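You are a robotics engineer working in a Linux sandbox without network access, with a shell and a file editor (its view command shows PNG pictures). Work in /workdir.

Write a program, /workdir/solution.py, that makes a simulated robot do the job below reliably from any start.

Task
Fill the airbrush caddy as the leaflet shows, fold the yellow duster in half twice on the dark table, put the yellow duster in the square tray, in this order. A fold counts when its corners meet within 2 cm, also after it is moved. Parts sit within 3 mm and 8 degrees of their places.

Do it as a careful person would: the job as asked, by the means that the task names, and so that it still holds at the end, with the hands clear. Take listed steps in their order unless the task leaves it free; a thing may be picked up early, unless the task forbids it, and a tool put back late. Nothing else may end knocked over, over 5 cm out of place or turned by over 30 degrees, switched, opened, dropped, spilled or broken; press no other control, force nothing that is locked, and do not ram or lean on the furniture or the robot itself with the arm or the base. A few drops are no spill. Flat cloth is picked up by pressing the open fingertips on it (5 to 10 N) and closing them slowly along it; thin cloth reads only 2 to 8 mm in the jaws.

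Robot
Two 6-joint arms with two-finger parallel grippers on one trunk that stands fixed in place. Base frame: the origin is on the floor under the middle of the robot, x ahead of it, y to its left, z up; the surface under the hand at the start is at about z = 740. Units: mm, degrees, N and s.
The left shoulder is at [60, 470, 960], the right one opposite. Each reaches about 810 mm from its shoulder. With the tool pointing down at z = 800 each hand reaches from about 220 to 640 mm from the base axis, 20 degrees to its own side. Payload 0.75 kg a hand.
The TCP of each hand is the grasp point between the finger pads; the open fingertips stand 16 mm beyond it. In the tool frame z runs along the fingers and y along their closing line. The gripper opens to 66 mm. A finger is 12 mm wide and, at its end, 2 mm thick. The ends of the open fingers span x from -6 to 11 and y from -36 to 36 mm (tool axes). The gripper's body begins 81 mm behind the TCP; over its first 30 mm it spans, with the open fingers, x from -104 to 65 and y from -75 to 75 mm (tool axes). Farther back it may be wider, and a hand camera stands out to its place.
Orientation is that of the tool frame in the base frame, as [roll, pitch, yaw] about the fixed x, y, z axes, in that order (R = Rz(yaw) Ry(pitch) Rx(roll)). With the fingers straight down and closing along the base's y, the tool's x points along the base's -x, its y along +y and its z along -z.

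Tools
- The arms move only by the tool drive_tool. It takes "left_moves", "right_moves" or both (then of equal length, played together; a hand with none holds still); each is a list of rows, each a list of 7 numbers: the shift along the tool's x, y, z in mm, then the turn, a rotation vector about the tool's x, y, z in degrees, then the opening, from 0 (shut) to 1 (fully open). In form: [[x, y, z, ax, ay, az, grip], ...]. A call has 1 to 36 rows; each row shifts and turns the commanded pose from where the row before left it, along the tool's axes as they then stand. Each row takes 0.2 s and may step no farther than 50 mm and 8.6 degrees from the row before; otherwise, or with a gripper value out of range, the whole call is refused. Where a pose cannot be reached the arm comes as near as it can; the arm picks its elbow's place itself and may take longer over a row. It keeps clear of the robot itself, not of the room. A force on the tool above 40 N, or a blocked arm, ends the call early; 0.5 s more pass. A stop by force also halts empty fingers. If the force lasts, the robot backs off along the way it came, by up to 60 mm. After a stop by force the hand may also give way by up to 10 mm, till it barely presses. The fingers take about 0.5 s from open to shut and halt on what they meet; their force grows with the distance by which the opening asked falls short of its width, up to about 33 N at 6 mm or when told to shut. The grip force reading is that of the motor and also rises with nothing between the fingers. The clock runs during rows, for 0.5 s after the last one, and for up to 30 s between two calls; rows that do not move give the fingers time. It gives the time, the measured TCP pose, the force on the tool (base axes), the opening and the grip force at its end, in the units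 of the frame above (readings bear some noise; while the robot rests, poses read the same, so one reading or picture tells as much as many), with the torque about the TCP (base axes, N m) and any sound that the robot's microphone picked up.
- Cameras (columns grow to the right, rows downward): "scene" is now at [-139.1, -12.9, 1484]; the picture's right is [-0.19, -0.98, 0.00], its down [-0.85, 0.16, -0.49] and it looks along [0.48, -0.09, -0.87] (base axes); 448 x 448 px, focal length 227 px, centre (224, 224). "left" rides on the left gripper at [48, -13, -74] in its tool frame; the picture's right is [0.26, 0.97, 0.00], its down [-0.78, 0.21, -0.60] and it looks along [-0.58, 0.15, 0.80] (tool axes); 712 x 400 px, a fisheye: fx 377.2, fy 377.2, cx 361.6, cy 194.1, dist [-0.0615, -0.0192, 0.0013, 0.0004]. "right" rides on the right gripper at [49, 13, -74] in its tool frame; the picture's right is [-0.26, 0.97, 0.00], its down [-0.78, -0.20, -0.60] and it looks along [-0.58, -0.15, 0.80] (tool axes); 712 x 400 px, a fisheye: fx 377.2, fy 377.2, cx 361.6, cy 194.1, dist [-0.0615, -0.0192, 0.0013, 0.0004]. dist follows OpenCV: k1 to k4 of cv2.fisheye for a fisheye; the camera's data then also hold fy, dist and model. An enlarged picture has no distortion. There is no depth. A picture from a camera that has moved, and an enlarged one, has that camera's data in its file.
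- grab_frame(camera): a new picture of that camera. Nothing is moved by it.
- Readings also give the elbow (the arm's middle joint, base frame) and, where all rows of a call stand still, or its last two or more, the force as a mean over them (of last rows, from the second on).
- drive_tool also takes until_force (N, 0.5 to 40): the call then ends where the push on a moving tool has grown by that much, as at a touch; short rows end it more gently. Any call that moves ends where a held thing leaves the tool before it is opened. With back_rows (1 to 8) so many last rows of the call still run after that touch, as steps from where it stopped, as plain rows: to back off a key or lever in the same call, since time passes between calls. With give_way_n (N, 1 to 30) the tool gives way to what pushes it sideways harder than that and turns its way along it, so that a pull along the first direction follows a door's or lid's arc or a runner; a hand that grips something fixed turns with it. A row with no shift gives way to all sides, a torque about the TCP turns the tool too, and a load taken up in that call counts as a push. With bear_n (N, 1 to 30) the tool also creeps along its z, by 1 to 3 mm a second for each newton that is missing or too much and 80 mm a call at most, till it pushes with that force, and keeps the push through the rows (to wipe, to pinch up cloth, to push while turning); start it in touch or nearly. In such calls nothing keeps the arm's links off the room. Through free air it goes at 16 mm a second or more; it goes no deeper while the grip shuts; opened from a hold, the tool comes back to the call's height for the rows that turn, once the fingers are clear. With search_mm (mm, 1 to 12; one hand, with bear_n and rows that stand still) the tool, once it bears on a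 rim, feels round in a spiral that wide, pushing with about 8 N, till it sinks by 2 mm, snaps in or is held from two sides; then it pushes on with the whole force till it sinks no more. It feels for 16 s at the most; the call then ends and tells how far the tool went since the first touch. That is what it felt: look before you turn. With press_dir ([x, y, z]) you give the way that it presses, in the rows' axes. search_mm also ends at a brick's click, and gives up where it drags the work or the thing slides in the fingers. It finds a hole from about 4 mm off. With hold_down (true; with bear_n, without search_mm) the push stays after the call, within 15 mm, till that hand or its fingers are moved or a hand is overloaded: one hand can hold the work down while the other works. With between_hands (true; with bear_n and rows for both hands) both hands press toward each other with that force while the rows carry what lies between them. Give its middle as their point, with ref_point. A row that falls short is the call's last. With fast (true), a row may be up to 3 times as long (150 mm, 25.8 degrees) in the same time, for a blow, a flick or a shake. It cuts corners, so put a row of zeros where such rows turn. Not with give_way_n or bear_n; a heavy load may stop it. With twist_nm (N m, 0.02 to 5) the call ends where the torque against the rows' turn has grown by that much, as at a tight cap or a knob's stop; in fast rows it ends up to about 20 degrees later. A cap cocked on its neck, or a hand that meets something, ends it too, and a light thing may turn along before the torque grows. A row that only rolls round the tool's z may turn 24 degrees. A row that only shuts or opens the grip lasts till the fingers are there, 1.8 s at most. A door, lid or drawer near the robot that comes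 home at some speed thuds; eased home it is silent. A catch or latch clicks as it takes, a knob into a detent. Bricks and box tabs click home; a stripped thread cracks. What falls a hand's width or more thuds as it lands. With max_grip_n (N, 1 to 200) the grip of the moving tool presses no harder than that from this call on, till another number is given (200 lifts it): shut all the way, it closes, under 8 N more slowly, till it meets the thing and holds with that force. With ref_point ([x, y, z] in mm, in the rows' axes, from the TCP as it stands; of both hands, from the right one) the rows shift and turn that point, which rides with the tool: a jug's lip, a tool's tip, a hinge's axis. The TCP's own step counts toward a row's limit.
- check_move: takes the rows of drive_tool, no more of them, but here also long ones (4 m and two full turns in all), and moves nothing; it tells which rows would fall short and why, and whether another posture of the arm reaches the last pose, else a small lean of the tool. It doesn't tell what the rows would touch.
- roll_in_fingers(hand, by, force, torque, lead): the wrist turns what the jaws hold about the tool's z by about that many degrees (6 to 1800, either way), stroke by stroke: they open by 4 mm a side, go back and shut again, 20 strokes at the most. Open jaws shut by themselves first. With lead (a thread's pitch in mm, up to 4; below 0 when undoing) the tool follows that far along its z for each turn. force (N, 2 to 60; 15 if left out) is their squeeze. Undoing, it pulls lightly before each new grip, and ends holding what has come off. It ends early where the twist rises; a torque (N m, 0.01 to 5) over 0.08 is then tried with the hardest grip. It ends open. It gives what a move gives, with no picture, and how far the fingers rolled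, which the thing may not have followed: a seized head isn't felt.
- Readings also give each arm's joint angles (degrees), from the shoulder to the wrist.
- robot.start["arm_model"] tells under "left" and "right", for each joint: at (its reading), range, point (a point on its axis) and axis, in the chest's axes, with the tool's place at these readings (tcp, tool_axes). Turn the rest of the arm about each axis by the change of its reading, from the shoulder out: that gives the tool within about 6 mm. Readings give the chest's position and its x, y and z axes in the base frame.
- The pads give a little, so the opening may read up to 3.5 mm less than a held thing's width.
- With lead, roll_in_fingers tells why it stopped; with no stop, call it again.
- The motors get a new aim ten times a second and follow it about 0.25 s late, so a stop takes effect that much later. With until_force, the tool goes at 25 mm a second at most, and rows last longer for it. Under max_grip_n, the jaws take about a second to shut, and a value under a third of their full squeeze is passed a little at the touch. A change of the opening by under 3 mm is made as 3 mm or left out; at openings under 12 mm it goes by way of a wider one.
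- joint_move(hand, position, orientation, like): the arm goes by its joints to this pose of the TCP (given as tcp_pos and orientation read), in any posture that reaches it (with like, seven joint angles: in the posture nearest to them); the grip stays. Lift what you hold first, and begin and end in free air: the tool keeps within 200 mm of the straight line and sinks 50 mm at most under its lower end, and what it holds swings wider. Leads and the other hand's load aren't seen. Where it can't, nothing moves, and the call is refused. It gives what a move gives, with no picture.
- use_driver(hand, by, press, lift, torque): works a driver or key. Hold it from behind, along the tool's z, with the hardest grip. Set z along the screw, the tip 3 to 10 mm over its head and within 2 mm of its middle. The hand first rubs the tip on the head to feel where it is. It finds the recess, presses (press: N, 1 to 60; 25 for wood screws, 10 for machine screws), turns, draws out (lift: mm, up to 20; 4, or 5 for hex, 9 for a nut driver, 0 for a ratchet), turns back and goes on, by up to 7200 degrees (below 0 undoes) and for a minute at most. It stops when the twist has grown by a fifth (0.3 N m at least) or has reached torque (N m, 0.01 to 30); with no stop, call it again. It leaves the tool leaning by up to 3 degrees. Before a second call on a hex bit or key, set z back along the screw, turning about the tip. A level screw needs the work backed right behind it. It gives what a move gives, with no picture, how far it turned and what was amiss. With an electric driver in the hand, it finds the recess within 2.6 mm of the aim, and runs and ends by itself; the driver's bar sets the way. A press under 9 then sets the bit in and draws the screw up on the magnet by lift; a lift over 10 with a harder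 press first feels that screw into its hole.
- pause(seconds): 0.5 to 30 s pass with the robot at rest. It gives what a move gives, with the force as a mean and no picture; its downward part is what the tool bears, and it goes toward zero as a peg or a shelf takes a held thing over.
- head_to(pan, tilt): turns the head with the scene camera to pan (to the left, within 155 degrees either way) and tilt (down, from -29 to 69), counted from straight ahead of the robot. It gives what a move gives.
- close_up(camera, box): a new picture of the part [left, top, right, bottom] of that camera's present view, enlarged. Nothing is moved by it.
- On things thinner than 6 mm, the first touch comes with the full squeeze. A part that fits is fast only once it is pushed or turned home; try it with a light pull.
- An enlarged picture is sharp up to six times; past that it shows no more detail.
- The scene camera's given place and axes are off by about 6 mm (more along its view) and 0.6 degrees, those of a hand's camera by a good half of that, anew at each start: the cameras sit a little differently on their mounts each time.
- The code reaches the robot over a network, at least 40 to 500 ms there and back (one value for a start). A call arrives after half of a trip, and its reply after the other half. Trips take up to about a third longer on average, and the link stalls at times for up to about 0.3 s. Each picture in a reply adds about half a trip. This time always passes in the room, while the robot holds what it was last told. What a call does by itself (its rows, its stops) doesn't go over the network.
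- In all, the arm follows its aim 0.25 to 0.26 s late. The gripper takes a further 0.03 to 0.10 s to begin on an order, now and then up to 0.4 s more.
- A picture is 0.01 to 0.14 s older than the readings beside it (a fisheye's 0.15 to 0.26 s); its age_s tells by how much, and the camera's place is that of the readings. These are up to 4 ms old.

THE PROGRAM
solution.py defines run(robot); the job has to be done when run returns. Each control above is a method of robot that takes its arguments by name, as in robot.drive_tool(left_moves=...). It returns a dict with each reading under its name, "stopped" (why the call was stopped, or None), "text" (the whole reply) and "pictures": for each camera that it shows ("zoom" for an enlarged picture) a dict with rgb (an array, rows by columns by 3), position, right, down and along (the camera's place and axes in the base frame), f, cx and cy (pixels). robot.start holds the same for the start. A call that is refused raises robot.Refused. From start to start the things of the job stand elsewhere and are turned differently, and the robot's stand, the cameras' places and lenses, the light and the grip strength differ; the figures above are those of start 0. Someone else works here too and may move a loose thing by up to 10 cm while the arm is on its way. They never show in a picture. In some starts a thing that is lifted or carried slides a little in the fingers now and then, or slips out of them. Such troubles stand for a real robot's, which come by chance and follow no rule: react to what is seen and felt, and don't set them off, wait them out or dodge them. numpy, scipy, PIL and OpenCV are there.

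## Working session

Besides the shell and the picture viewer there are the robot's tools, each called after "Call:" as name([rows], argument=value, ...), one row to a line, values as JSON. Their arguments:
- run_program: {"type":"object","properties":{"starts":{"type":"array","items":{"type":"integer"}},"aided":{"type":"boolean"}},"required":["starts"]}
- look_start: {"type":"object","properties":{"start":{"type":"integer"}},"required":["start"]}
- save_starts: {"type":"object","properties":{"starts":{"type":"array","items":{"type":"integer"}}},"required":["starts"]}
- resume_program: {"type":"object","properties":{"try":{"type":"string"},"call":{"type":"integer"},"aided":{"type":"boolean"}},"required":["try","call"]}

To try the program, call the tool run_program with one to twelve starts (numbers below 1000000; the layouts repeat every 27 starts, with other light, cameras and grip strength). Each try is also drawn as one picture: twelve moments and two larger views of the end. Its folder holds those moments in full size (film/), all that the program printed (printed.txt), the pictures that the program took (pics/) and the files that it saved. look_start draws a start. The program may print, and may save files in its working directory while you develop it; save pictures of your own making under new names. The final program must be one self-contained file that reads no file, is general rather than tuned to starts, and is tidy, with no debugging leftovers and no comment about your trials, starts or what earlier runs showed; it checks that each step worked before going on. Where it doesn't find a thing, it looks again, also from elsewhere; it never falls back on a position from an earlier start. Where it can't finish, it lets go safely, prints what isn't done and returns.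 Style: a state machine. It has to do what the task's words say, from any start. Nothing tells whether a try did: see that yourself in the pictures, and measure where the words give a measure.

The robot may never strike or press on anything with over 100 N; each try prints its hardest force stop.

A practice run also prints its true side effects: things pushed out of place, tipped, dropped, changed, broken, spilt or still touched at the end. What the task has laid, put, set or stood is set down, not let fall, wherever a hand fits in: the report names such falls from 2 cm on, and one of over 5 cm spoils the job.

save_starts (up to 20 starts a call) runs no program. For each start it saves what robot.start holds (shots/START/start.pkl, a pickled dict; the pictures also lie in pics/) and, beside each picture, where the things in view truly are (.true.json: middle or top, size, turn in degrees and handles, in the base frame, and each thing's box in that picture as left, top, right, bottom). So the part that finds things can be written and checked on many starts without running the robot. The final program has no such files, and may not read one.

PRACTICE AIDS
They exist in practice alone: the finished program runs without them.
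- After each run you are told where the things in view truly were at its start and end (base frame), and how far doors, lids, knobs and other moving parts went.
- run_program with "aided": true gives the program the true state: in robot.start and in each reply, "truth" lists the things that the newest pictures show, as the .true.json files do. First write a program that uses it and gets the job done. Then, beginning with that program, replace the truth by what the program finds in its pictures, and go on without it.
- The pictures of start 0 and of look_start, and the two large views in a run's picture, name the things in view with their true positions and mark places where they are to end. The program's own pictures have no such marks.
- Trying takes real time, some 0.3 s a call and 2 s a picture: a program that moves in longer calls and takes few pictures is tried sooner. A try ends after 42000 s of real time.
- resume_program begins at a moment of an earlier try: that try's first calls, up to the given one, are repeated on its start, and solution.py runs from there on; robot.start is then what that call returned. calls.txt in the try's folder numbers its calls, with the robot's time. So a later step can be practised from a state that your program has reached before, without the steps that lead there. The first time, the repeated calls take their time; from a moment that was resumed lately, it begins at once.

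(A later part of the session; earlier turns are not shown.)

Call:
run_program(starts=[39,66,93,120,147,174,201,228,255], aided=true)

```text
start 39: the program ran to its end; ended at 352 s after 190 calls; force stops 0; side effects: none; picture: runs/016_start39/film.png
truly, at the start (base frame, mm): airbrush middle [317.0, 280.0, 756.0], turned -90.0 degrees; red paint bottle middle [391.0, 379.0, 781.0], turned 141.0 degrees; yellow paint bottle middle [347.0, 387.0, 781.0], turned -83.0 degrees; blue paint bottle middle [443.0, 371.0, 781.0], turned -36.0 degrees; green paint bottle middle [380.0, 314.0, 781.0], turned -179.0 degrees; cleaner bottle middle [317.0, 162.0, 784.0], turned -107.0 degrees; large colour cup middle [392.0, 258.0, 765.0], turned 36.0 degrees; small colour cup middle [474.0, 15.0, 754.0], turned -45.0 degrees; moisture trap middle [485.0, 67.0, 763.0], turned 167.0 degrees; brass hose coupler middle [261.0, 223.0, 755.0], turned -148.0 degrees; nozzle pot middle [349.0, 429.0, 764.0], turned -155.0 degrees; yellow duster middle [422.0, -23.0, 741.0], its own corners [[555.0, -160.0, 741.0], [559.0, 101.0, 741.0], [296.0, 108.0, 741.0], [292.0, -153.0, 741.0]], 100% lying open; dark table top [499.0, 0.0, 740.0], turned -90.0 degrees; square tray top [421.0, -295.0, 744.0], turned 90.0 degrees; airbrush project board middle [461.0, 290.0, 745.0], turned -90.0 degrees; airbrush caddy middle [552.0, 290.0, 760.0], turned -90.0 degrees
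truly, at the end (base frame, mm): airbrush middle [317.0, 280.0, 756.0], turned -90.0 degrees; red paint bottle middle [391.0, 379.0, 781.0], turned 141.0 degrees; yellow paint bottle middle [347.0, 387.0, 781.0], turned -83.0 degrees; blue paint bottle middle [443.0, 371.0, 781.0], turned -36.0 degrees; green paint bottle middle [380.0, 314.0, 781.0], turned -179.0 degrees; cleaner bottle middle [317.0, 162.0, 784.0], turned -107.0 degrees; large colour cup middle [395.0, 189.0, 765.0], turned 37.0 degrees; small colour cup middle [555.0, 345.0, 772.0], turned -35.0 degrees; moisture trap middle [556.0, 304.0, 781.0], turned -74.0 degrees; brass hose coupler middle [261.0, 223.0, 755.0], turned -148.0 degrees; nozzle pot middle [349.0, 429.0, 764.0], turned -155.0 degrees; yellow duster middle [414.0, -281.0, 748.0], its own corners [[477.0, -198.0, 764.0], [459.0, -222.0, 748.0], [442.0, -231.0, 749.0], [476.0, -200.0, 745.0]], 31% lying open; dark table top [499.0, 0.0, 740.0], turned -90.0 degrees; square tray top [421.0, -295.0, 744.0], turned 90.0 degrees; square tray middle [421.0, -295.0, 751.0], turned -90.0 degrees; airbrush project board middle [461.0, 290.0, 745.0], turned -90.0 degrees

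start 66: the program ran to its end; ended at 298 s after 140 calls; force stops 0; side effects: duster is still touched; picture: runs/016_start66/film.png
truly, at the start (base frame, mm): airbrush middle [317.0, 280.0, 756.0], turned -90.0 degrees; red paint bottle middle [391.0, 379.0, 781.0], turned 141.0 degrees; yellow paint bottle middle [347.0, 387.0, 781.0], turned -83.0 degrees; blue paint bottle middle [443.0, 371.0, 781.0], turned -36.0 degrees; green paint bottle middle [380.0, 314.0, 781.0], turned -179.0 degrees; cleaner bottle middle [317.0, 162.0, 784.0], turned -107.0 degrees; large colour cup middle [392.0, 258.0, 765.0], turned 36.0 degrees; small colour cup middle [474.0, 15.0, 754.0], turned -45.0 degrees; moisture trap middle [485.0, 67.0, 763.0], turned 167.0 degrees; brass hose coupler middle [261.0, 223.0, 755.0], turned -148.0 degrees; nozzle pot middle [349.0, 429.0, 764.0], turned -155.0 degrees; needle oil bottle middle [526.0, 453.0, 761.0], turned -162.0 degrees; yellow duster middle [422.0, -23.0, 741.0], its own corners [[555.0, -160.0, 741.0], [559.0, 101.0, 741.0], [296.0, 108.0, 741.0], [292.0, -153.0, 741.0]], 100% lying open; dark table top [499.0, 0.0, 740.0], turned -90.0 degrees; square tray top [421.0, -295.0, 744.0], turned 90.0 degrees; airbrush project board middle [461.0, 290.0, 745.0], turned -90.0 degrees
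truly, at the end (base frame, mm): airbrush middle [317.0, 280.0, 756.0], turned -90.0 degrees; red paint bottle middle [391.0, 379.0, 781.0], turned 141.0 degrees; yellow paint bottle middle [347.0, 387.0, 781.0], turned -83.0 degrees; blue paint bottle middle [443.0, 371.0, 781.0], turned -36.0 degrees; green paint bottle middle [380.0, 314.0, 781.0], turned -179.0 degrees; cleaner bottle middle [317.0, 162.0, 784.0], turned -107.0 degrees; large colour cup middle [392.0, 258.0, 765.0], turned 36.0 degrees; small colour cup middle [555.0, 346.0, 772.0], turned -35.0 degrees; moisture trap middle [555.0, 305.0, 781.0], turned -81.0 degrees; brass hose coupler middle [261.0, 223.0, 755.0], turned -148.0 degrees; nozzle pot middle [349.0, 429.0, 764.0], turned -155.0 degrees; needle oil bottle middle [526.0, 453.0, 761.0], turned -162.0 degrees; yellow duster middle [398.0, -3.0, 745.0], its own corners [[545.0, 48.0, 741.0], [290.0, 72.0, 741.0], [259.0, 40.0, 744.0], [512.0, 20.0, 741.0]], 50% lying open; dark table top [499.0, 0.0, 740.0], turned -90.0 degrees; square tray top [421.0, -295.0, 744.0], turned 90.0 degrees; square tray middle [421.0, -295.0, 751.0], turned -90.0 degrees

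start 93: the program ran to its end; ended at 342 s after 180 calls; force stops 0; side effects: none; picture: runs/016_start93/film.png
truly, at the start (base frame, mm): airbrush middle [317.0, 280.0, 756.0], turned -90.0 degrees; red paint bottle middle [391.0, 379.0, 781.0], turned 141.0 degrees; yellow paint bottle middle [347.0, 387.0, 781.0], turned -83.0 degrees; blue paint bottle middle [443.0, 371.0, 781.0], turned -36.0 degrees; green paint bottle middle [380.0, 314.0, 781.0], turned -179.0 degrees; cleaner bottle middle [317.0, 162.0, 784.0], turned -107.0 degrees; large colour cup middle [392.0, 258.0, 765.0], turned 36.0 degrees; small colour cup middle [474.0, 15.0, 754.0], turned -45.0 degrees; moisture trap middle [485.0, 67.0, 763.0], turned 167.0 degrees; brass hose coupler middle [261.0, 223.0, 755.0], turned -148.0 degrees; nozzle pot middle [349.0, 429.0, 764.0], turned -155.0 degrees; needle oil bottle middle [526.0, 453.0, 761.0], turned -162.0 degrees; yellow duster middle [422.0, -23.0, 741.0], its own corners [[555.0, -160.0, 741.0], [559.0, 101.0, 741.0], [296.0, 108.0, 741.0], [292.0, -153.0, 741.0]], 100% lying open; dark table top [499.0, 0.0, 740.0], turned -90.0 degrees; square tray top [421.0, -295.0, 744.0], turned 90.0 degrees; airbrush project board middle [461.0, 290.0, 745.0], turned -90.0 degrees
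truly, at the end (base frame, mm): airbrush middle [317.0, 280.0, 756.0], turned -90.0 degrees; red paint bottle middle [391.0, 379.0, 781.0], turned 141.0 degrees; yellow paint bottle middle [347.0, 387.0, 781.0], turned -83.0 degrees; blue paint bottle middle [443.0, 371.0, 781.0], turned -36.0 degrees; green paint bottle middle [380.0, 314.0, 781.0], turned -179.0 degrees; cleaner bottle middle [317.0, 162.0, 784.0], turned -107.0 degrees; large colour cup middle [392.0, 258.0, 765.0], turned 36.0 degrees; small colour cup middle [555.0, 344.0, 772.0], turned -37.0 degrees; moisture trap middle [556.0, 305.0, 781.0], turned -73.0 degrees; brass hose coupler middle [261.0, 223.0, 755.0], turned -148.0 degrees; nozzle pot middle [349.0, 429.0, 764.0], turned -155.0 degrees; needle oil bottle middle [526.0, 453.0, 761.0], turned -162.0 degrees; yellow duster middle [418.0, -284.0, 749.0], its own corners [[500.0, -222.0, 747.0], [465.0, -217.0, 751.0], [442.0, -259.0, 748.0], [495.0, -227.0, 745.0]], 30% lying open; dark table top [499.0, 0.0, 740.0], turned -90.0 degrees; square tray top [421.0, -295.0, 744.0], turned 90.0 degrees; square tray middle [421.0, -295.0, 751.0], turned -90.0 degrees

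start 120: the program ran to its end; ended at 420 s after 207 calls; force stops 0; side effects: none; picture: runs/016_start120/film.png
truly, at the start (base frame, mm): airbrush middle [317.0, 280.0, 756.0], turned -90.0 degrees; red paint bottle middle [391.0, 379.0, 781.0], turned 141.0 degrees; yellow paint bottle middle [347.0, 387.0, 781.0], turned -83.0 degrees; blue paint bottle middle [443.0, 371.0, 781.0], turned -36.0 degrees; green paint bottle middle [380.0, 314.0, 781.0], turned -179.0 degrees; cleaner bottle middle [317.0, 162.0, 784.0], turned -107.0 degrees; large colour cup middle [392.0, 258.0, 765.0], turned 36.0 degrees; small colour cup middle [474.0, 15.0, 754.0], turned -45.0 degrees; moisture trap middle [485.0, 67.0, 763.0], turned 167.0 degrees; brass hose coupler middle [261.0, 223.0, 755.0], turned -148.0 degrees; nozzle pot middle [349.0, 429.0, 764.0], turned -155.0 degrees; needle oil bottle middle [526.0, 453.0, 761.0], turned -162.0 degrees; yellow duster middle [422.0, -23.0, 741.0], its own corners [[555.0, -160.0, 741.0], [559.0, 101.0, 741.0], [296.0, 108.0, 741.0], [292.0, -153.0, 741.0]], 100% lying open; dark table top [499.0, 0.0, 740.0], turned -90.0 degrees; square tray top [421.0, -295.0, 744.0], turned 90.0 degrees; airbrush project board middle [461.0, 290.0, 745.0], turned -90.0 degrees
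truly, at the end (base frame, mm): airbrush middle [317.0, 280.0, 756.0], turned -90.0 degrees; red paint bottle middle [391.0, 379.0, 781.0], turned 141.0 degrees; yellow paint bottle middle [347.0, 387.0, 781.0], turned -83.0 degrees; blue paint bottle middle [443.0, 371.0, 781.0], turned -36.0 degrees; green paint bottle middle [380.0, 314.0, 781.0], turned -179.0 degrees; cleaner bottle middle [317.0, 162.0, 784.0], turned -107.0 degrees; large colour cup middle [392.0, 258.0, 765.0], turned 36.0 degrees; small colour cup middle [556.0, 344.0, 772.0], turned -35.0 degrees; moisture trap middle [554.0, 306.0, 781.0], turned -73.0 degrees; brass hose coupler middle [261.0, 223.0, 755.0], turned -148.0 degrees; nozzle pot middle [349.0, 429.0, 764.0], turned -155.0 degrees; needle oil bottle middle [526.0, 453.0, 761.0], turned -162.0 degrees; yellow duster middle [429.0, -282.0, 751.0], its own corners [[348.0, -207.0, 745.0], [476.0, -244.0, 755.0], [390.0, -233.0, 752.0], [346.0, -202.0, 747.0]], 29% lying open; dark table top [499.0, 0.0, 740.0], turned -90.0 degrees; square tray top [421.0, -295.0, 744.0], turned 90.0 degrees; square tray middle [421.0, -295.0, 751.0], turned -90.0 degrees

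start 147: the program ran to its end; ended at 357 s after 181 calls; force stops 0; side effects: none; picture: runs/016_start147/film.png
truly, at the start (base frame, mm): airbrush middle [317.0, 280.0, 756.0], turned -90.0 degrees; red paint bottle middle [391.0, 379.0, 781.0], turned 141.0 degrees; yellow paint bottle middle [347.0, 387.0, 781.0], turned -83.0 degrees; blue paint bottle middle [443.0, 371.0, 781.0], turned -36.0 degrees; green paint bottle middle [380.0, 314.0, 781.0], turned -179.0 degrees; cleaner bottle middle [317.0, 162.0, 784.0], turned -107.0 degrees; large colour cup middle [392.0, 258.0, 765.0], turned 36.0 degrees; small colour cup middle [474.0, 15.0, 754.0], turned -45.0 degrees; moisture trap middle [485.0, 67.0, 763.0], turned 167.0 degrees; brass hose coupler middle [261.0, 223.0, 755.0], turned -148.0 degrees; nozzle pot middle [349.0, 429.0, 764.0], turned -155.0 degrees; needle oil bottle middle [526.0, 453.0, 761.0], turned -162.0 degrees; yellow duster middle [422.0, -23.0, 741.0], its own corners [[555.0, -160.0, 741.0], [559.0, 101.0, 741.0], [296.0, 108.0, 741.0], [292.0, -153.0, 741.0]], 100% lying open; dark table top [499.0, 0.0, 740.0], turned -90.0 degrees; square tray top [421.0, -295.0, 744.0], turned 90.0 degrees; airbrush project board middle [461.0, 290.0, 745.0], turned -90.0 degrees
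truly, at the end (base frame, mm): airbrush middle [317.0, 280.0, 756.0], turned -90.0 degrees; red paint bottle middle [391.0, 379.0, 781.0], turned 141.0 degrees; yellow paint bottle middle [347.0, 387.0, 781.0], turned -83.0 degrees; blue paint bottle middle [443.0, 371.0, 781.0], turned -36.0 degrees; green paint bottle middle [380.0, 314.0, 781.0], turned -179.0 degrees; cleaner bottle middle [317.0, 162.0, 784.0], turned -107.0 degrees; large colour cup middle [392.0, 258.0, 765.0], turned 36.0 degrees; small colour cup middle [556.0, 344.0, 772.0], turned -35.0 degrees; moisture trap middle [556.0, 305.0, 781.0], turned -74.0 degrees; brass hose coupler middle [261.0, 223.0, 755.0], turned -148.0 degrees; nozzle pot middle [349.0, 429.0, 764.0], turned -155.0 degrees; needle oil bottle middle [526.0, 453.0, 761.0], turned -162.0 degrees; yellow duster middle [408.0, -293.0, 755.0], its own corners [[335.0, -193.0, 764.0], [395.0, -237.0, 750.0], [426.0, -260.0, 746.0], [286.0, -288.0, 753.0]], 33% lying open; dark table top [499.0, 0.0, 740.0], turned -90.0 degrees; square tray top [421.0, -295.0, 744.0], turned 90.0 degrees; square tray middle [421.0, -295.0, 751.0], turned -90.0 degrees

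start 174: the program ran to its end; ended at 394 s after 185 calls; force stops 0; side effects: none; picture: runs/016_start174/film.png
truly, at the start (base frame, mm): airbrush middle [317.0, 280.0, 756.0], turned -90.0 degrees; red paint bottle middle [391.0, 379.0, 781.0], turned 141.0 degrees; yellow paint bottle middle [347.0, 387.0, 781.0], turned -83.0 degrees; blue paint bottle middle [443.0, 371.0, 781.0], turned -36.0 degrees; green paint bottle middle [380.0, 314.0, 781.0], turned -179.0 degrees; cleaner bottle middle [317.0, 162.0, 784.0], turned -107.0 degrees; large colour cup middle [392.0, 258.0, 765.0], turned 36.0 degrees; small colour cup middle [474.0, 15.0, 754.0], turned -45.0 degrees; moisture trap middle [485.0, 67.0, 763.0], turned 167.0 degrees; brass hose coupler middle [261.0, 223.0, 755.0], turned -148.0 degrees; nozzle pot middle [349.0, 429.0, 764.0], turned -155.0 degrees; needle oil bottle middle [527.0, 453.0, 761.0], turned -162.0 degrees; yellow duster middle [422.0, -24.0, 741.0], its own corners [[555.0, -160.0, 741.0], [559.0, 100.0, 741.0], [296.0, 107.0, 741.0], [292.0, -153.0, 741.0]], 100% lying open; dark table top [500.0, 0.0, 740.0], turned -90.0 degrees; square tray top [421.0, -295.0, 744.0], turned 90.0 degrees; caddy leaflet middle [641.0, -89.0, 885.0], turned -90.0 degrees
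truly, at the end (base frame, mm): airbrush middle [317.0, 280.0, 756.0], turned -90.0 degrees; red paint bottle middle [391.0, 379.0, 781.0], turned 141.0 degrees; yellow paint bottle middle [347.0, 387.0, 781.0], turned -83.0 degrees; blue paint bottle middle [443.0, 371.0, 781.0], turned -36.0 degrees; green paint bottle middle [380.0, 314.0, 781.0], turned -179.0 degrees; cleaner bottle middle [317.0, 162.0, 784.0], turned -107.0 degrees; large colour cup middle [392.0, 258.0, 765.0], turned 36.0 degrees; small colour cup middle [556.0, 345.0, 772.0], turned -35.0 degrees; moisture trap middle [555.0, 306.0, 781.0], turned -81.0 degrees; brass hose coupler middle [261.0, 223.0, 755.0], turned -148.0 degrees; nozzle pot middle [349.0, 429.0, 764.0], turned -155.0 degrees; needle oil bottle middle [527.0, 453.0, 761.0], turned -162.0 degrees; yellow duster middle [414.0, -282.0, 755.0], its own corners [[324.0, -200.0, 763.0], [400.0, -252.0, 749.0], [393.0, -265.0, 754.0], [319.0, -276.0, 762.0]], 27% lying open; dark table top [500.0, 0.0, 740.0], turned -90.0 degrees; square tray top [421.0, -295.0, 744.0], turned 90.0 degrees; square tray middle [421.0, -295.0, 751.0], turned -90.0 degrees

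start 201: the program ran to its end; ended at 449 s after 182 calls; force stops 0; side effects: none; picture: runs/016_start201/film.png
truly, at the start (base frame, mm): airbrush middle [317.0, 280.0, 756.0], turned -90.0 degrees; red paint bottle middle [391.0, 379.0, 781.0], turned 141.0 degrees; yellow paint bottle middle [347.0, 387.0, 781.0], turned -83.0 degrees; blue paint bottle middle [443.0, 371.0, 781.0], turned -36.0 degrees; green paint bottle middle [380.0, 314.0, 781.0], turned -179.0 degrees; cleaner bottle middle [317.0, 162.0, 784.0], turned -107.0 degrees; large colour cup middle [392.0, 258.0, 765.0], turned 36.0 degrees; small colour cup middle [474.0, 15.0, 754.0], turned -45.0 degrees; moisture trap middle [485.0, 67.0, 763.0], turned 167.0 degrees; brass hose coupler middle [261.0, 223.0, 755.0], turned -148.0 degrees; nozzle pot middle [349.0, 429.0, 764.0], turned -155.0 degrees; needle oil bottle middle [527.0, 453.0, 761.0], turned -162.0 degrees; yellow duster middle [422.0, -24.0, 741.0], its own corners [[555.0, -160.0, 741.0], [559.0, 100.0, 741.0], [296.0, 107.0, 741.0], [292.0, -153.0, 741.0]], 100% lying open; dark table top [500.0, 0.0, 740.0], turned -90.0 degrees; square tray top [421.0, -295.0, 744.0], turned 90.0 degrees; airbrush project board middle [461.0, 290.0, 745.0], turned -90.0 degrees
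truly, at the end (base frame, mm): airbrush middle [317.0, 280.0, 756.0], turned -90.0 degrees; red paint bottle middle [391.0, 379.0, 781.0], turned 141.0 degrees; yellow paint bottle middle [347.0, 387.0, 781.0], turned -83.0 degrees; blue paint bottle middle [443.0, 371.0, 781.0], turned -36.0 degrees; green paint bottle middle [380.0, 314.0, 781.0], turned -179.0 degrees; cleaner bottle middle [317.0, 162.0, 784.0], turned -107.0 degrees; large colour cup middle [392.0, 258.0, 765.0], turned 36.0 degrees; small colour cup middle [556.0, 344.0, 772.0], turned -36.0 degrees; moisture trap middle [555.0, 304.0, 781.0], turned -54.0 degrees; brass hose coupler middle [261.0, 223.0, 755.0], turned -148.0 degrees; nozzle pot middle [349.0, 429.0, 764.0], turned -155.0 degrees; needle oil bottle middle [527.0, 453.0, 761.0], turned -162.0 degrees; yellow duster middle [418.0, -278.0, 752.0], its own corners [[495.0, -260.0, 750.0], [411.0, -186.0, 777.0], [422.0, -178.0, 783.0], [492.0, -232.0, 748.0]], 32% lying open; dark table top [500.0, 0.0, 740.0], turned -90.0 degrees; square tray top [421.0, -295.0, 744.0], turned 90.0 degrees; square tray middle [421.0, -295.0, 751.0], turned -90.0 degrees

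start 228: the program ran to its end; ended at 396 s after 191 calls; force stops 1, the hardest at 41 N; side effects: none; picture: runs/016_start228/film.png
truly, at the start (base frame, mm): airbrush middle [317.0, 280.0, 756.0], turned -90.0 degrees; red paint bottle middle [391.0, 379.0, 781.0], turned 141.0 degrees; yellow paint bottle middle [347.0, 387.0, 781.0], turned -83.0 degrees; blue paint bottle middle [443.0, 371.0, 781.0], turned -36.0 degrees; green paint bottle middle [380.0, 314.0, 781.0], turned -179.0 degrees; cleaner bottle middle [317.0, 162.0, 784.0], turned -107.0 degrees; large colour cup middle [392.0, 258.0, 765.0], turned 36.0 degrees; small colour cup middle [474.0, 15.0, 754.0], turned -45.0 degrees; moisture trap middle [485.0, 67.0, 763.0], turned 167.0 degrees; brass hose coupler middle [261.0, 223.0, 755.0], turned -148.0 degrees; nozzle pot middle [349.0, 429.0, 764.0], turned -155.0 degrees; needle oil bottle middle [527.0, 453.0, 761.0], turned -162.0 degrees; yellow duster middle [422.0, -24.0, 741.0], its own corners [[555.0, -160.0, 741.0], [559.0, 100.0, 741.0], [296.0, 107.0, 741.0], [292.0, -153.0, 741.0]], 100% lying open; dark table top [500.0, 0.0, 740.0], turned -90.0 degrees; square tray top [421.0, -295.0, 744.0], turned 90.0 degrees; airbrush project board middle [461.0, 290.0, 745.0], turned -90.0 degrees
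truly, at the end (base frame, mm): airbrush middle [317.0, 280.0, 756.0], turned -90.0 degrees; red paint bottle middle [391.0, 379.0, 781.0], turned 141.0 degrees; yellow paint bottle middle [347.0, 387.0, 781.0], turned -83.0 degrees; blue paint bottle middle [443.0, 371.0, 781.0], turned -36.0 degrees; green paint bottle middle [380.0, 314.0, 781.0], turned -179.0 degrees; cleaner bottle middle [317.0, 162.0, 784.0], turned -107.0 degrees; large colour cup middle [392.0, 258.0, 765.0], turned 36.0 degrees; small colour cup middle [555.0, 344.0, 772.0], turned -34.0 degrees; moisture trap middle [556.0, 305.0, 781.0], turned -82.0 degrees; brass hose coupler middle [261.0, 223.0, 755.0], turned -148.0 degrees; nozzle pot middle [349.0, 429.0, 764.0], turned -155.0 degrees; needle oil bottle middle [527.0, 453.0, 761.0], turned -162.0 degrees; yellow duster middle [390.0, -305.0, 758.0], its own corners [[453.0, -262.0, 753.0], [385.0, -228.0, 745.0], [425.0, -246.0, 745.0], [431.0, -258.0, 750.0]], 23% lying open; dark table top [500.0, 0.0, 740.0], turned -90.0 degrees; square tray top [421.0, -295.0, 744.0], turned 90.0 degrees; square tray middle [421.0, -295.0, 751.0], turned -90.0 degrees

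start 255: the program ran to its end; ended at 393 s after 180 calls; force stops 0; side effects: none; picture: runs/016_start255/film.png
truly, at the start (base frame, mm): airbrush middle [317.0, 280.0, 756.0], turned -90.0 degrees; red paint bottle middle [391.0, 379.0, 781.0], turned 141.0 degrees; yellow paint bottle middle [347.0, 387.0, 781.0], turned -83.0 degrees; blue paint bottle middle [443.0, 371.0, 781.0], turned -36.0 degrees; green paint bottle middle [380.0, 314.0, 781.0], turned -179.0 degrees; cleaner bottle middle [317.0, 162.0, 784.0], turned -107.0 degrees; large colour cup middle [392.0, 258.0, 765.0], turned 36.0 degrees; small colour cup middle [474.0, 15.0, 754.0], turned -45.0 degrees; moisture trap middle [485.0, 67.0, 763.0], turned 167.0 degrees; brass hose coupler middle [261.0, 223.0, 755.0], turned -148.0 degrees; nozzle pot middle [349.0, 429.0, 764.0], turned -155.0 degrees; needle oil bottle middle [526.0, 453.0, 761.0], turned -162.0 degrees; yellow duster middle [422.0, -23.0, 741.0], its own corners [[555.0, -160.0, 741.0], [559.0, 101.0, 741.0], [296.0, 108.0, 741.0], [292.0, -153.0, 741.0]], 100% lying open; dark table top [499.0, 0.0, 740.0], turned -90.0 degrees; square tray top [421.0, -295.0, 744.0], turned 90.0 degrees; airbrush project board middle [461.0, 290.0, 745.0], turned -90.0 degrees
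truly, at the end (base frame, mm): airbrush middle [317.0, 280.0, 756.0], turned -90.0 degrees; red paint bottle middle [391.0, 379.0, 781.0], turned 141.0 degrees; yellow paint bottle middle [347.0, 387.0, 781.0], turned -83.0 degrees; blue paint bottle middle [443.0, 371.0, 781.0], turned -36.0 degrees; green paint bottle middle [380.0, 314.0, 781.0], turned -179.0 degrees; cleaner bottle middle [317.0, 162.0, 784.0], turned -107.0 degrees; large colour cup middle [367.0, 194.0, 765.0], turned 28.0 degrees; small colour cup middle [555.0, 346.0, 772.0], turned -34.0 degrees; moisture trap middle [556.0, 305.0, 781.0], turned -82.0 degrees; brass hose coupler middle [261.0, 223.0, 755.0], turned -148.0 degrees; nozzle pot middle [349.0, 429.0, 764.0], turned -155.0 degrees; needle oil bottle middle [526.0, 453.0, 761.0], turned -162.0 degrees; yellow duster middle [409.0, -296.0, 754.0], its own corners [[490.0, -255.0, 745.0], [460.0, -252.0, 745.0], [493.0, -269.0, 746.0], [471.0, -237.0, 745.0]], 27% lying open; dark table top [499.0, 0.0, 740.0], turned -90.0 degrees; square tray top [421.0, -295.0, 744.0], turned 90.0 degrees; square tray middle [421.0, -295.0, 751.0], turned -90.0 degrees
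```

```bash
cd /workdir; ls; ls src dev dev/drv; wc -l src/*.py dev/drv/*.py; ls runs | tail -30
```

```text
dev
pics
runs
shots
solution.py
src
start0
dev:
a.png
an1.py
an2.py
an3.py
an4.py
an5.py
b.png
ba.pkl
ba.py
base.py
build.py
cache
colours.pkl
data.py
drv
dry_cloth.py
e1.py
e2.py
e3.py
e4.py
fake.py
fing.py
fing2.py
fing3.py
g1.py
g2.py
g3.py
hooks.py
jl.py
jl2.py
jl3.py
k1.py
k2.py
kin.py
lib.py
m0.png
m1.png
m2.png
mont.py
mos.py
old_cloth_corner_over.py
onduster.py
ov.py
partviews.pkl
prof.py
prof2.py
prof3.py
sum.py
t1.py
t2.py
t3.py
t4.py
t5.py
t6.py

dev/drv:
aided1.py
c1.py
c2.py
c3.py
c4.py
none.py
steps.py
util.py

src:
10_geometry.py
20_shapes.py
30_vision.py
35_scene.py
40_arm.py
50_plan.py
60_parts.py
70_cloth.py
80_job.py
   114 src/10_geometry.py
   300 src/20_shapes.py
   340 src/30_vision.py
   317 src/35_scene.py
   351 src/40_arm.py
   288 src/50_plan.py
   224 src/60_parts.py
   126 src/70_cloth.py
   156 src/80_job.py
    38 dev/drv/aided1.py
    25 dev/drv/c1.py
     8 dev/drv/c2.py
     8 dev/drv/c3.py
    96 dev/drv/c4.py
     1 dev/drv/none.py
    20 dev/drv/steps.py
    38 dev/drv/util.py
  2450 total
005_start8
006_start12
006_start13
006_start18
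007_start25
008_start12
008_start16
008_start18
009_start12
010_start12
010_start22
011_start12
012_start12
013_start12
014_start12
015_start120
015_start147
015_start174
015_start39
015_start66
015_start93
016_start120
016_start147
016_start174
016_start201
016_start228
016_start255
016_start39
016_start66
016_start93
```

```bash
cd /workdir; cat src/70_cloth.py; cat dev/drv/c4.py
```

```text
# ------------------------------------------------------ handling the duster

TIP = np.array([3.5, 0, Fingers.TIP])       # the middle of the fingertips
P = dict(force=2, rows=10, stroke=12)  # dev


def tips_at(rotation, point):
    """Tool poses that have the fingertips at a point, for a rotation or a stack of them."""
    T = np.tile(np.eye(4), rotation.shape[:-2] + (1, 1))
    T[..., :3, :3], T[..., :3, 3] = rotation, point - rotation @ TIP
    return T


def tips(arm):
    return carry(arm.T, TIP)


class Pinch:
    """One or two hands that hold the duster. Their fingers close along `ahead`; `sides` tells for each
    whether its camera is to the left (1) or to the right (-1) of that. Points are rows, one for each hand."""
    LEANS = np.arange(-44, 45, 4.0)

    def __init__(self, world, sides, ahead):
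        self.world, self.arms, self.sides, self.ahead = world, list(sides), sides, ahead
        self.attitudes = None

    @property
    def across(self):
        return np.cross(Z, self.ahead)

    @property
    def points(self):
        return np.array([tips(arm) for arm in self.arms])

    def stance(self, points, tilt=0, free=True, opening=10):
        """Tool poses with the fingertips at the points: in reach, clear of each other and near to the last ones.
        They may lean sideways, and if they are free also differ from the wished tilt, which puts the wrist ahead."""
        attitudes = np.array(list(itertools.product(self.LEANS, self.LEANS if free else [tilt])))
        ranked = []
        for index, (arm, point) in enumerate(zip(self.arms, points)):
            upright = turn(Z * bearing(self.ahead))
            poses = tips_at(upright @ hinge(Y, attitudes[:, 1]) @ hinge(X, attitudes[:, 0]) @ pointing(-90 * self.sides[arm]), point)
            cost = (((attitudes - (0, tilt)) / 20) ** 2).sum(1) + posture_cost(arm, poses)
            if self.attitudes is not None:
                cost += (((attitudes - self.attitudes[index]) / 20) ** 2).sum(1)
            order, cloud = np.argsort(cost)[:min(150, np.isfinite(cost).sum())], hand_cloud(arm, opening)
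            if len(order):
                gap = self.world.clearance(shifted(poses[order], Z * 6), cloud, off_walls=5)
                cost[order] += np.maximum(8 - gap, 0) ** 2 / 8
                order = order[gap > 2.5]
            ranked.append([(cost[k], attitudes[k], poses[k], carry(poses[k], cloud)) for k in order])
        for choice in sorted(itertools.product(*ranked), key=lambda choice: sum(option[0] for option in choice))[:3000]:
            _, attitudes, poses, clouds = zip(*choice)
            if len(clouds) == 1 or cKDTree(clouds[0]).query(clouds[1], distance_upper_bound=22)[0].min() > 22:
                self.attitudes = attitudes
                return np.array(poses)
        raise Trouble('the hands do not reach the duster')

    def approach(self, points, opening, tilt=0):
        """Bring the open fingers over points of the table; with a tilt, the finger ahead is the lower one."""
        self.opening = opening
        self.pressed = self.stance(points * (1, 1, 0) + Z * (TABLE_Z + 2), tilt, False, opening)
        for arm, T in zip(self.arms, self.pressed):
            T[2, 3] += 4.7 * abs(T[2, 0]) - 3
            over = shifted(T, Z * (9 + opening / 2 * abs(T[2, 1])))
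            travel(self.world, arm, shifted(over, Z * 25), opening)
            arm.move(shifted(over, Z), pace=0.3)
            arm.settle(over, TIP, 1.0, 2)
            T[:3, :3] = arm.T[:3, :3]
            note('approach', arm.name, carry(T, TIP), tips(arm), np.array(self.attitudes), arm.q)  # dev

    def close(self, plough=0):
        """Press the fingertips down and close them slowly. To plough, the finger ahead goes the whole way."""
        def pressing(arm, poses):
            return arm.route(poses) + arm.spring(-Z * P['force'], poses[-1])

        down = {arm: shifted(arm.T, Z * (carry(T, TIP)[2] - tips(arm)[2])) for arm, T in zip(self.arms, self.pressed)}
        drive({arm: np.vstack([arm.route(straight(arm.T, T, count=3)), pressing(arm, T[None])]) for arm, T in down.items()},
              free=False, max_grip_n=200)
        note('press', *[np.r_[tips(arm), arm.read('wrist_force')] for arm in self.arms])  # dev
        widths = np.r_[np.linspace(self.opening, 0, int(self.opening / 3.3) + 1)[1:], 0, 0]
        slide = np.outer((np.maximum(widths, 4) - self.opening) / 2 * plough, self.ahead)
        routes = {arm: pressing(arm, shifted(np.tile(T, (len(widths), 1, 1)), slide)) if plough else [arm.q] * len(widths)
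                  for arm, T in down.items()}
        drive(routes, widths, False, True, tremble=0.06)
        note('closed', *[np.r_[tips(arm), arm.read('wrist_force'), arm.opening, arm.read('grasp_force')] for arm in self.arms])  # dev

    def lift(self, height, pace=0.15):
        self.through([shifted(np.array([arm.T for arm in self.arms]), Z * height)], pace, 0)
        if min(arm.opening for arm in self.arms) < 0.6:
            raise Trouble('the pinch is empty')

    def through(self, stances, pace=0.4, opening=None):
        """Take the hands through stances, without a halt between them."""
        tip = pose(position=TIP)
        ways = np.array([[arm.T for arm in self.arms], *stances]).swapaxes(0, 1) @ tip
        twists = np.array([list(map(twist_between, way, way[1:])) for way in ways])
        marks = np.r_[0, np.cumsum(np.maximum(norm(twists[..., :3]) / 45, norm(twists[..., 3:]) / 8).max(0) + 0.01)]
        shares = np.interp(eased(int(2 + 1.5 * marks[-1] / pace)) * marks[-1], marks, np.arange(len(marks)))
        legs = np.minimum(shares.astype(int), len(stances) - 1)
        drive({arm: arm.route(np.array([twisted(way[leg], twist[leg] * (share - leg)) for leg, share in zip(legs, shares)]) @ inverse(tip))
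               for arm, way, twist in zip(self.arms, ways, twists)}, opening, False)
        note('through', np.array(self.attitudes).ravel(), *[np.r_[tips(arm) - way[-1, :3, 3], arm.opening] for arm, way in zip(self.arms, ways)])  # dev

    def way_to(self, start, end, turned=0, tilt=0):
        """Stances from one set of points to another, whose line and the fingers turn by an angle on the way."""
        count = int(max(norm(end - start).max() / 45, abs(turned) / 12)) + 1
        stances, spokes = [], start - start.mean(0)
        rest = end - start.mean(0) - spokes @ turn(Z * turned).T
        for share in np.arange(1, count + 1) / count:
            self.ahead = turn(Z * turned / count) @ self.ahead
            stances.append(self.stance(start.mean(0) + spokes @ turn(Z * turned * share).T + rest * share, tilt))
        return stances

    def go(self, *waypoints, turned=0, tilt=0, pace=0.4):
        """Take the fingertips through sets of points; on the last leg they turn by an angle."""
        stops = [self.points, *waypoints]
        self.through([stance for start, end in zip(stops, waypoints)
                      for stance in self.way_to(start, end, turned * (end is waypoints[-1]), tilt)], pace)

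    def let_go(self, stroke):
        drive({arm: [arm.q] * 2 for arm in self.arms}, np.array([12, 22]), False)
        now = np.array([arm.T for arm in self.arms])
        self.through([shifted(now, self.ahead * stroke + Z * up) for up in (16, 60)], 0.3)

def both(job, pinch, tag, hands=True):
    if hands: [handsnap(arm, tag) for arm in pinch.arms]
    snap(job, tag)
def fold_one(job):
    world, cloth, (left, right) = job.world, job.world.duster, job.arms
    near_right, far_right, far_left, near_left = cloth.corners
    span = (near_right + near_left - far_right - far_left) / 2
    pinch = Pinch(world, {left: -1, right: -1}, unit(span))
    middle = cloth.corners.mean(0)
    line = unit(near_right + far_right - near_left - far_left)
    points = middle + np.outer((-1, 1), line) * (130 - P['inset'])
    hang = norm(span) / 2 - P['opening'] / 2
    pinch.approach(points, P['opening']); pinch.close(); pinch.lift(14); both(job, pinch, 'eased', False)
    centre = np.array([middle[0] - 12, min(middle[1] + 60, 0), TABLE_Z])
    ahead = turn(Z * 90) @ pinch.ahead
    ends = centre + (points - middle) @ turn(Z * 90).T + ahead * (hang - 62)
    high = np.array([*points[:, :2].T, np.full(2, TABLE_Z + hang + 18)]).T
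    pinch.go(high, ends - ahead * (hang + 35) + Z * (hang + 16), turned=90); both(job, pinch, 'turned', False)
    pinch.go(ends - ahead * (hang - 20) + Z * (hang - 15), ends + Z * 5, pace=.35); both(job, pinch, 'laid', False)
    pinch.let_go(P['stroke'])
def end_grip(job):
    world, cloth, (left, right) = job.world, job.world.duster, job.arms
    near_right, far_right, far_left, near_left = cloth.corners
    out = unit(near_right + near_left - far_right - far_left)
    pinch = Pinch(world, {left: 1, right: -1}, out)
    edges = np.array([cloth.edge_near(near_left + pinch.across * P['inset2'], out), cloth.edge_near(near_right - pinch.across * P['inset2'], out)])
    pinch.approach(edges + out * (P['gap'] - P['opening2'] / 2), P['opening2'], P['tilt']); both(job, pinch, 'before')
    pinch.close(P['plough']); pinch.lift(14); both(job, pinch, 'eased')
    return pinch, edges - (near_left, near_right), norm(near_right + near_left - far_right - far_left) / 2
def true_end(job, which):
    c = np.array(truth_things(_last[0])['yellow duster']['own_corners'], float) + job.offset
    low = c[np.argsort(c[:, 2])[:2]]; return low.mean(0)
def corner_over(job):
    pinch, off, length = end_grip(job); cloth = job.world.duster; back = -pinch.ahead
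    start = pinch.points * (1, 1, 0) + Z * TABLE_Z
    ends = start + back * (length - 140)
    pinch.go(start + Z * 125, ends - back * 60 + Z * 65); both(job, pinch, 'over', False)
    seen = true_end(job, 0); note('seen', seen, ends[0] - off[0]); ends = ends + (seen - (ends[0] - off[0])) * (1, 1, 0) - back * P['short']
    pinch.go(ends + Z * 8, pace=.2); both(job, pinch, 'laid')
    pinch.let_go(-20)
def lay_fold(job):
    pinch, off, length = end_grip(job); cloth = job.world.duster; back = -pinch.ahead
    start = pinch.points * (1, 1, 0) + Z * TABLE_Z; hang = length - P['opening2'] + P['gap']; half = length / 2
    pinch.go(start + Z * (hang + 15)); both(job, pinch, 'hanging', False)
    pinch.go(start + back * 50 + Z * (hang - 15), start + back * (half + 35) + Z * (hang - half), pace=.35); both(job, pinch, 'half down', False)
    seen = true_end(job, 0); ends = start + (seen - (start[0] - off[0])) * (1, 1, 0) + back * (P['opening2'] - P['gap'] - 2); note('seen', seen, start[0] - off[0])
    pinch.go(ends + Z * 8, pace=.3); both(job, pinch, 'laid')
    pinch.let_go(0)
def drape_two(job):
    world, cloth, (left, right) = job.world, job.world.duster, job.arms
    near_right, far_right, far_left, near_left = cloth.corners
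    span = (near_right + near_left - far_right - far_left) / 2
    pinch = Pinch(world, {left: 1, right: -1}, unit(span)); middle = cloth.corners.mean(0)
    points = np.array([cloth.edge_near(middle, -pinch.across) + pinch.across * P['inset2'], cloth.edge_near(middle, pinch.across) - pinch.across * P['inset_c']])
    pinch.approach(points, P['opening2']); hang = norm(span) / 2 - P['opening2'] / 2
    if P['seed']:
        parts = []
        for k, arm in enumerate(job.arms):
            p = Pinch(world, {arm: pinch.sides[arm]}, pinch.ahead); p.opening, p.pressed, p.attitudes = pinch.opening, pinch.pressed[k:k + 1], pinch.attitudes[k:k + 1]; parts.append(p)
        left.move(shifted(left.T, Z * 25), pace=.3)
        parts[1].close(); parts[1].lift(P['seed']); both(job, pinch, 'seeded')
        parts[0].close(); parts[0].lift(14)
    else:
        pinch.close(); pinch.lift(14)
    both(job, pinch, 'eased')
    points = points * (1, 1, 0) + Z * TABLE_Z; ends = points + pinch.ahead * (hang - 15)
    pinch.go(points + Z * hang * .7, ends - pinch.ahead * (hang + 35) + Z * (hang + 16)); both(job, pinch, 'risen', False)
    pinch.go(ends - pinch.ahead * (hang - 20) + Z * (hang - 15), ends + Z * 6, pace=.35); both(job, pinch, 'laid', False)
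    pinch.let_go(P['stroke'])
def stow(job, far):
    world, cloth, arm, tray = job.world, job.world.duster, job.arms[1], job.world.tray
    apex = cloth.corners[far]; out = unit(apex - cloth.corners[far + 2])
    pinch = Pinch(world, {arm: -1}, out)
    pinch.approach((apex + out * (3 - P['opening3'] / 2))[None], P['opening3'], P['tilt3']); both(job, pinch, 'before')
    pinch.close(P['plough3']); pinch.lift(14); both(job, pinch, 'eased')
    diagonal = max((tray.T[:3, :3] @ unit((x, y, 0)) for x in (1, -1) for y in (1, -1)), key=lambda d: d @ out)
    end = carry(tray.T, Z * Tray.FLOOR) + diagonal * (92 - P['opening3'] + 8); turned = wrap(bearing(diagonal) - bearing(out))
    pinch.go(pinch.points + Z * (P['carry'] - 14), (end - diagonal * 110 + Z * P['carry'])[None], turned=turned); _state['tray'] = 1; both(job, pinch, 'over tray', False)
    pinch.go((end - diagonal * min(P['carry'], 100) + Z * min(P['carry'], 100))[None], (end + Z * 8)[None], pace=.3); both(job, pinch, 'laid', False)
    pinch.let_go(0)
BASE = dict(opening=40, inset=50, force=2, inset2=22, gap=4, opening2=34, tilt=6, plough=1, short=20, seed=0, inset_c=12, opening3=36, tilt3=10, plough3=1, carry=50)
VARIANTS = [dict(two='corner_over'), dict(two='corner_over', plough=0, gap=-2, tilt=0, opening=46, carry=150, plough3=0), dict(two='corner_over', opening2=26, tilt=10, force=1.3, opening3=46),
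            dict(two='lay_fold', opening=46), dict(two='lay_fold', plough=0, gap=2, opening2=40, force=1.3, opening3=46, plough3=0), dict(two='lay_fold', opening2=44, tilt=8, inset2=30, opening=54, carry=150),
            dict(two='drape_two', opening2=56, force=1.3, opening=54), dict(two='drape_two', opening2=50, seed=30, inset2=28, inset=40, carry=150), dict(two='drape_two', opening2=60, seed=50, inset2=35, opening=46, inset=40, opening3=46)]
def sequence(job):
    world = job.world; _job[0] = job; wall('cloth')
    world.tray = find_tray(cloth_look(job, 'flat')); save_job(job, 'flat')
    job.offset = (world.duster.corners.mean(0) - np.mean(truth_things(_last[0])['yellow duster']['own_corners'], 0)) * (1, 1, 0)
    fold_one(job); cloth_look(job, 'half'); save_job(job, 'half'); wall('half')
    globals()[P['two']](job); cloth_look(job, 'quarter'); save_job(job, 'quarter'); wall('quarter')
    stow(job, int(P['two'] == 'lay_fold')); cloth_look(job, 'stowed'); wall('end')
def run(robot):
    k = int(os.getcwd().split('start')[-1]) // 27
    P.update(BASE); P.update(VARIANTS[k - 1]); note('P', str(VARIANTS[k - 1]))
    quiet(lambda: sequence(clear_duster(robot)))
```

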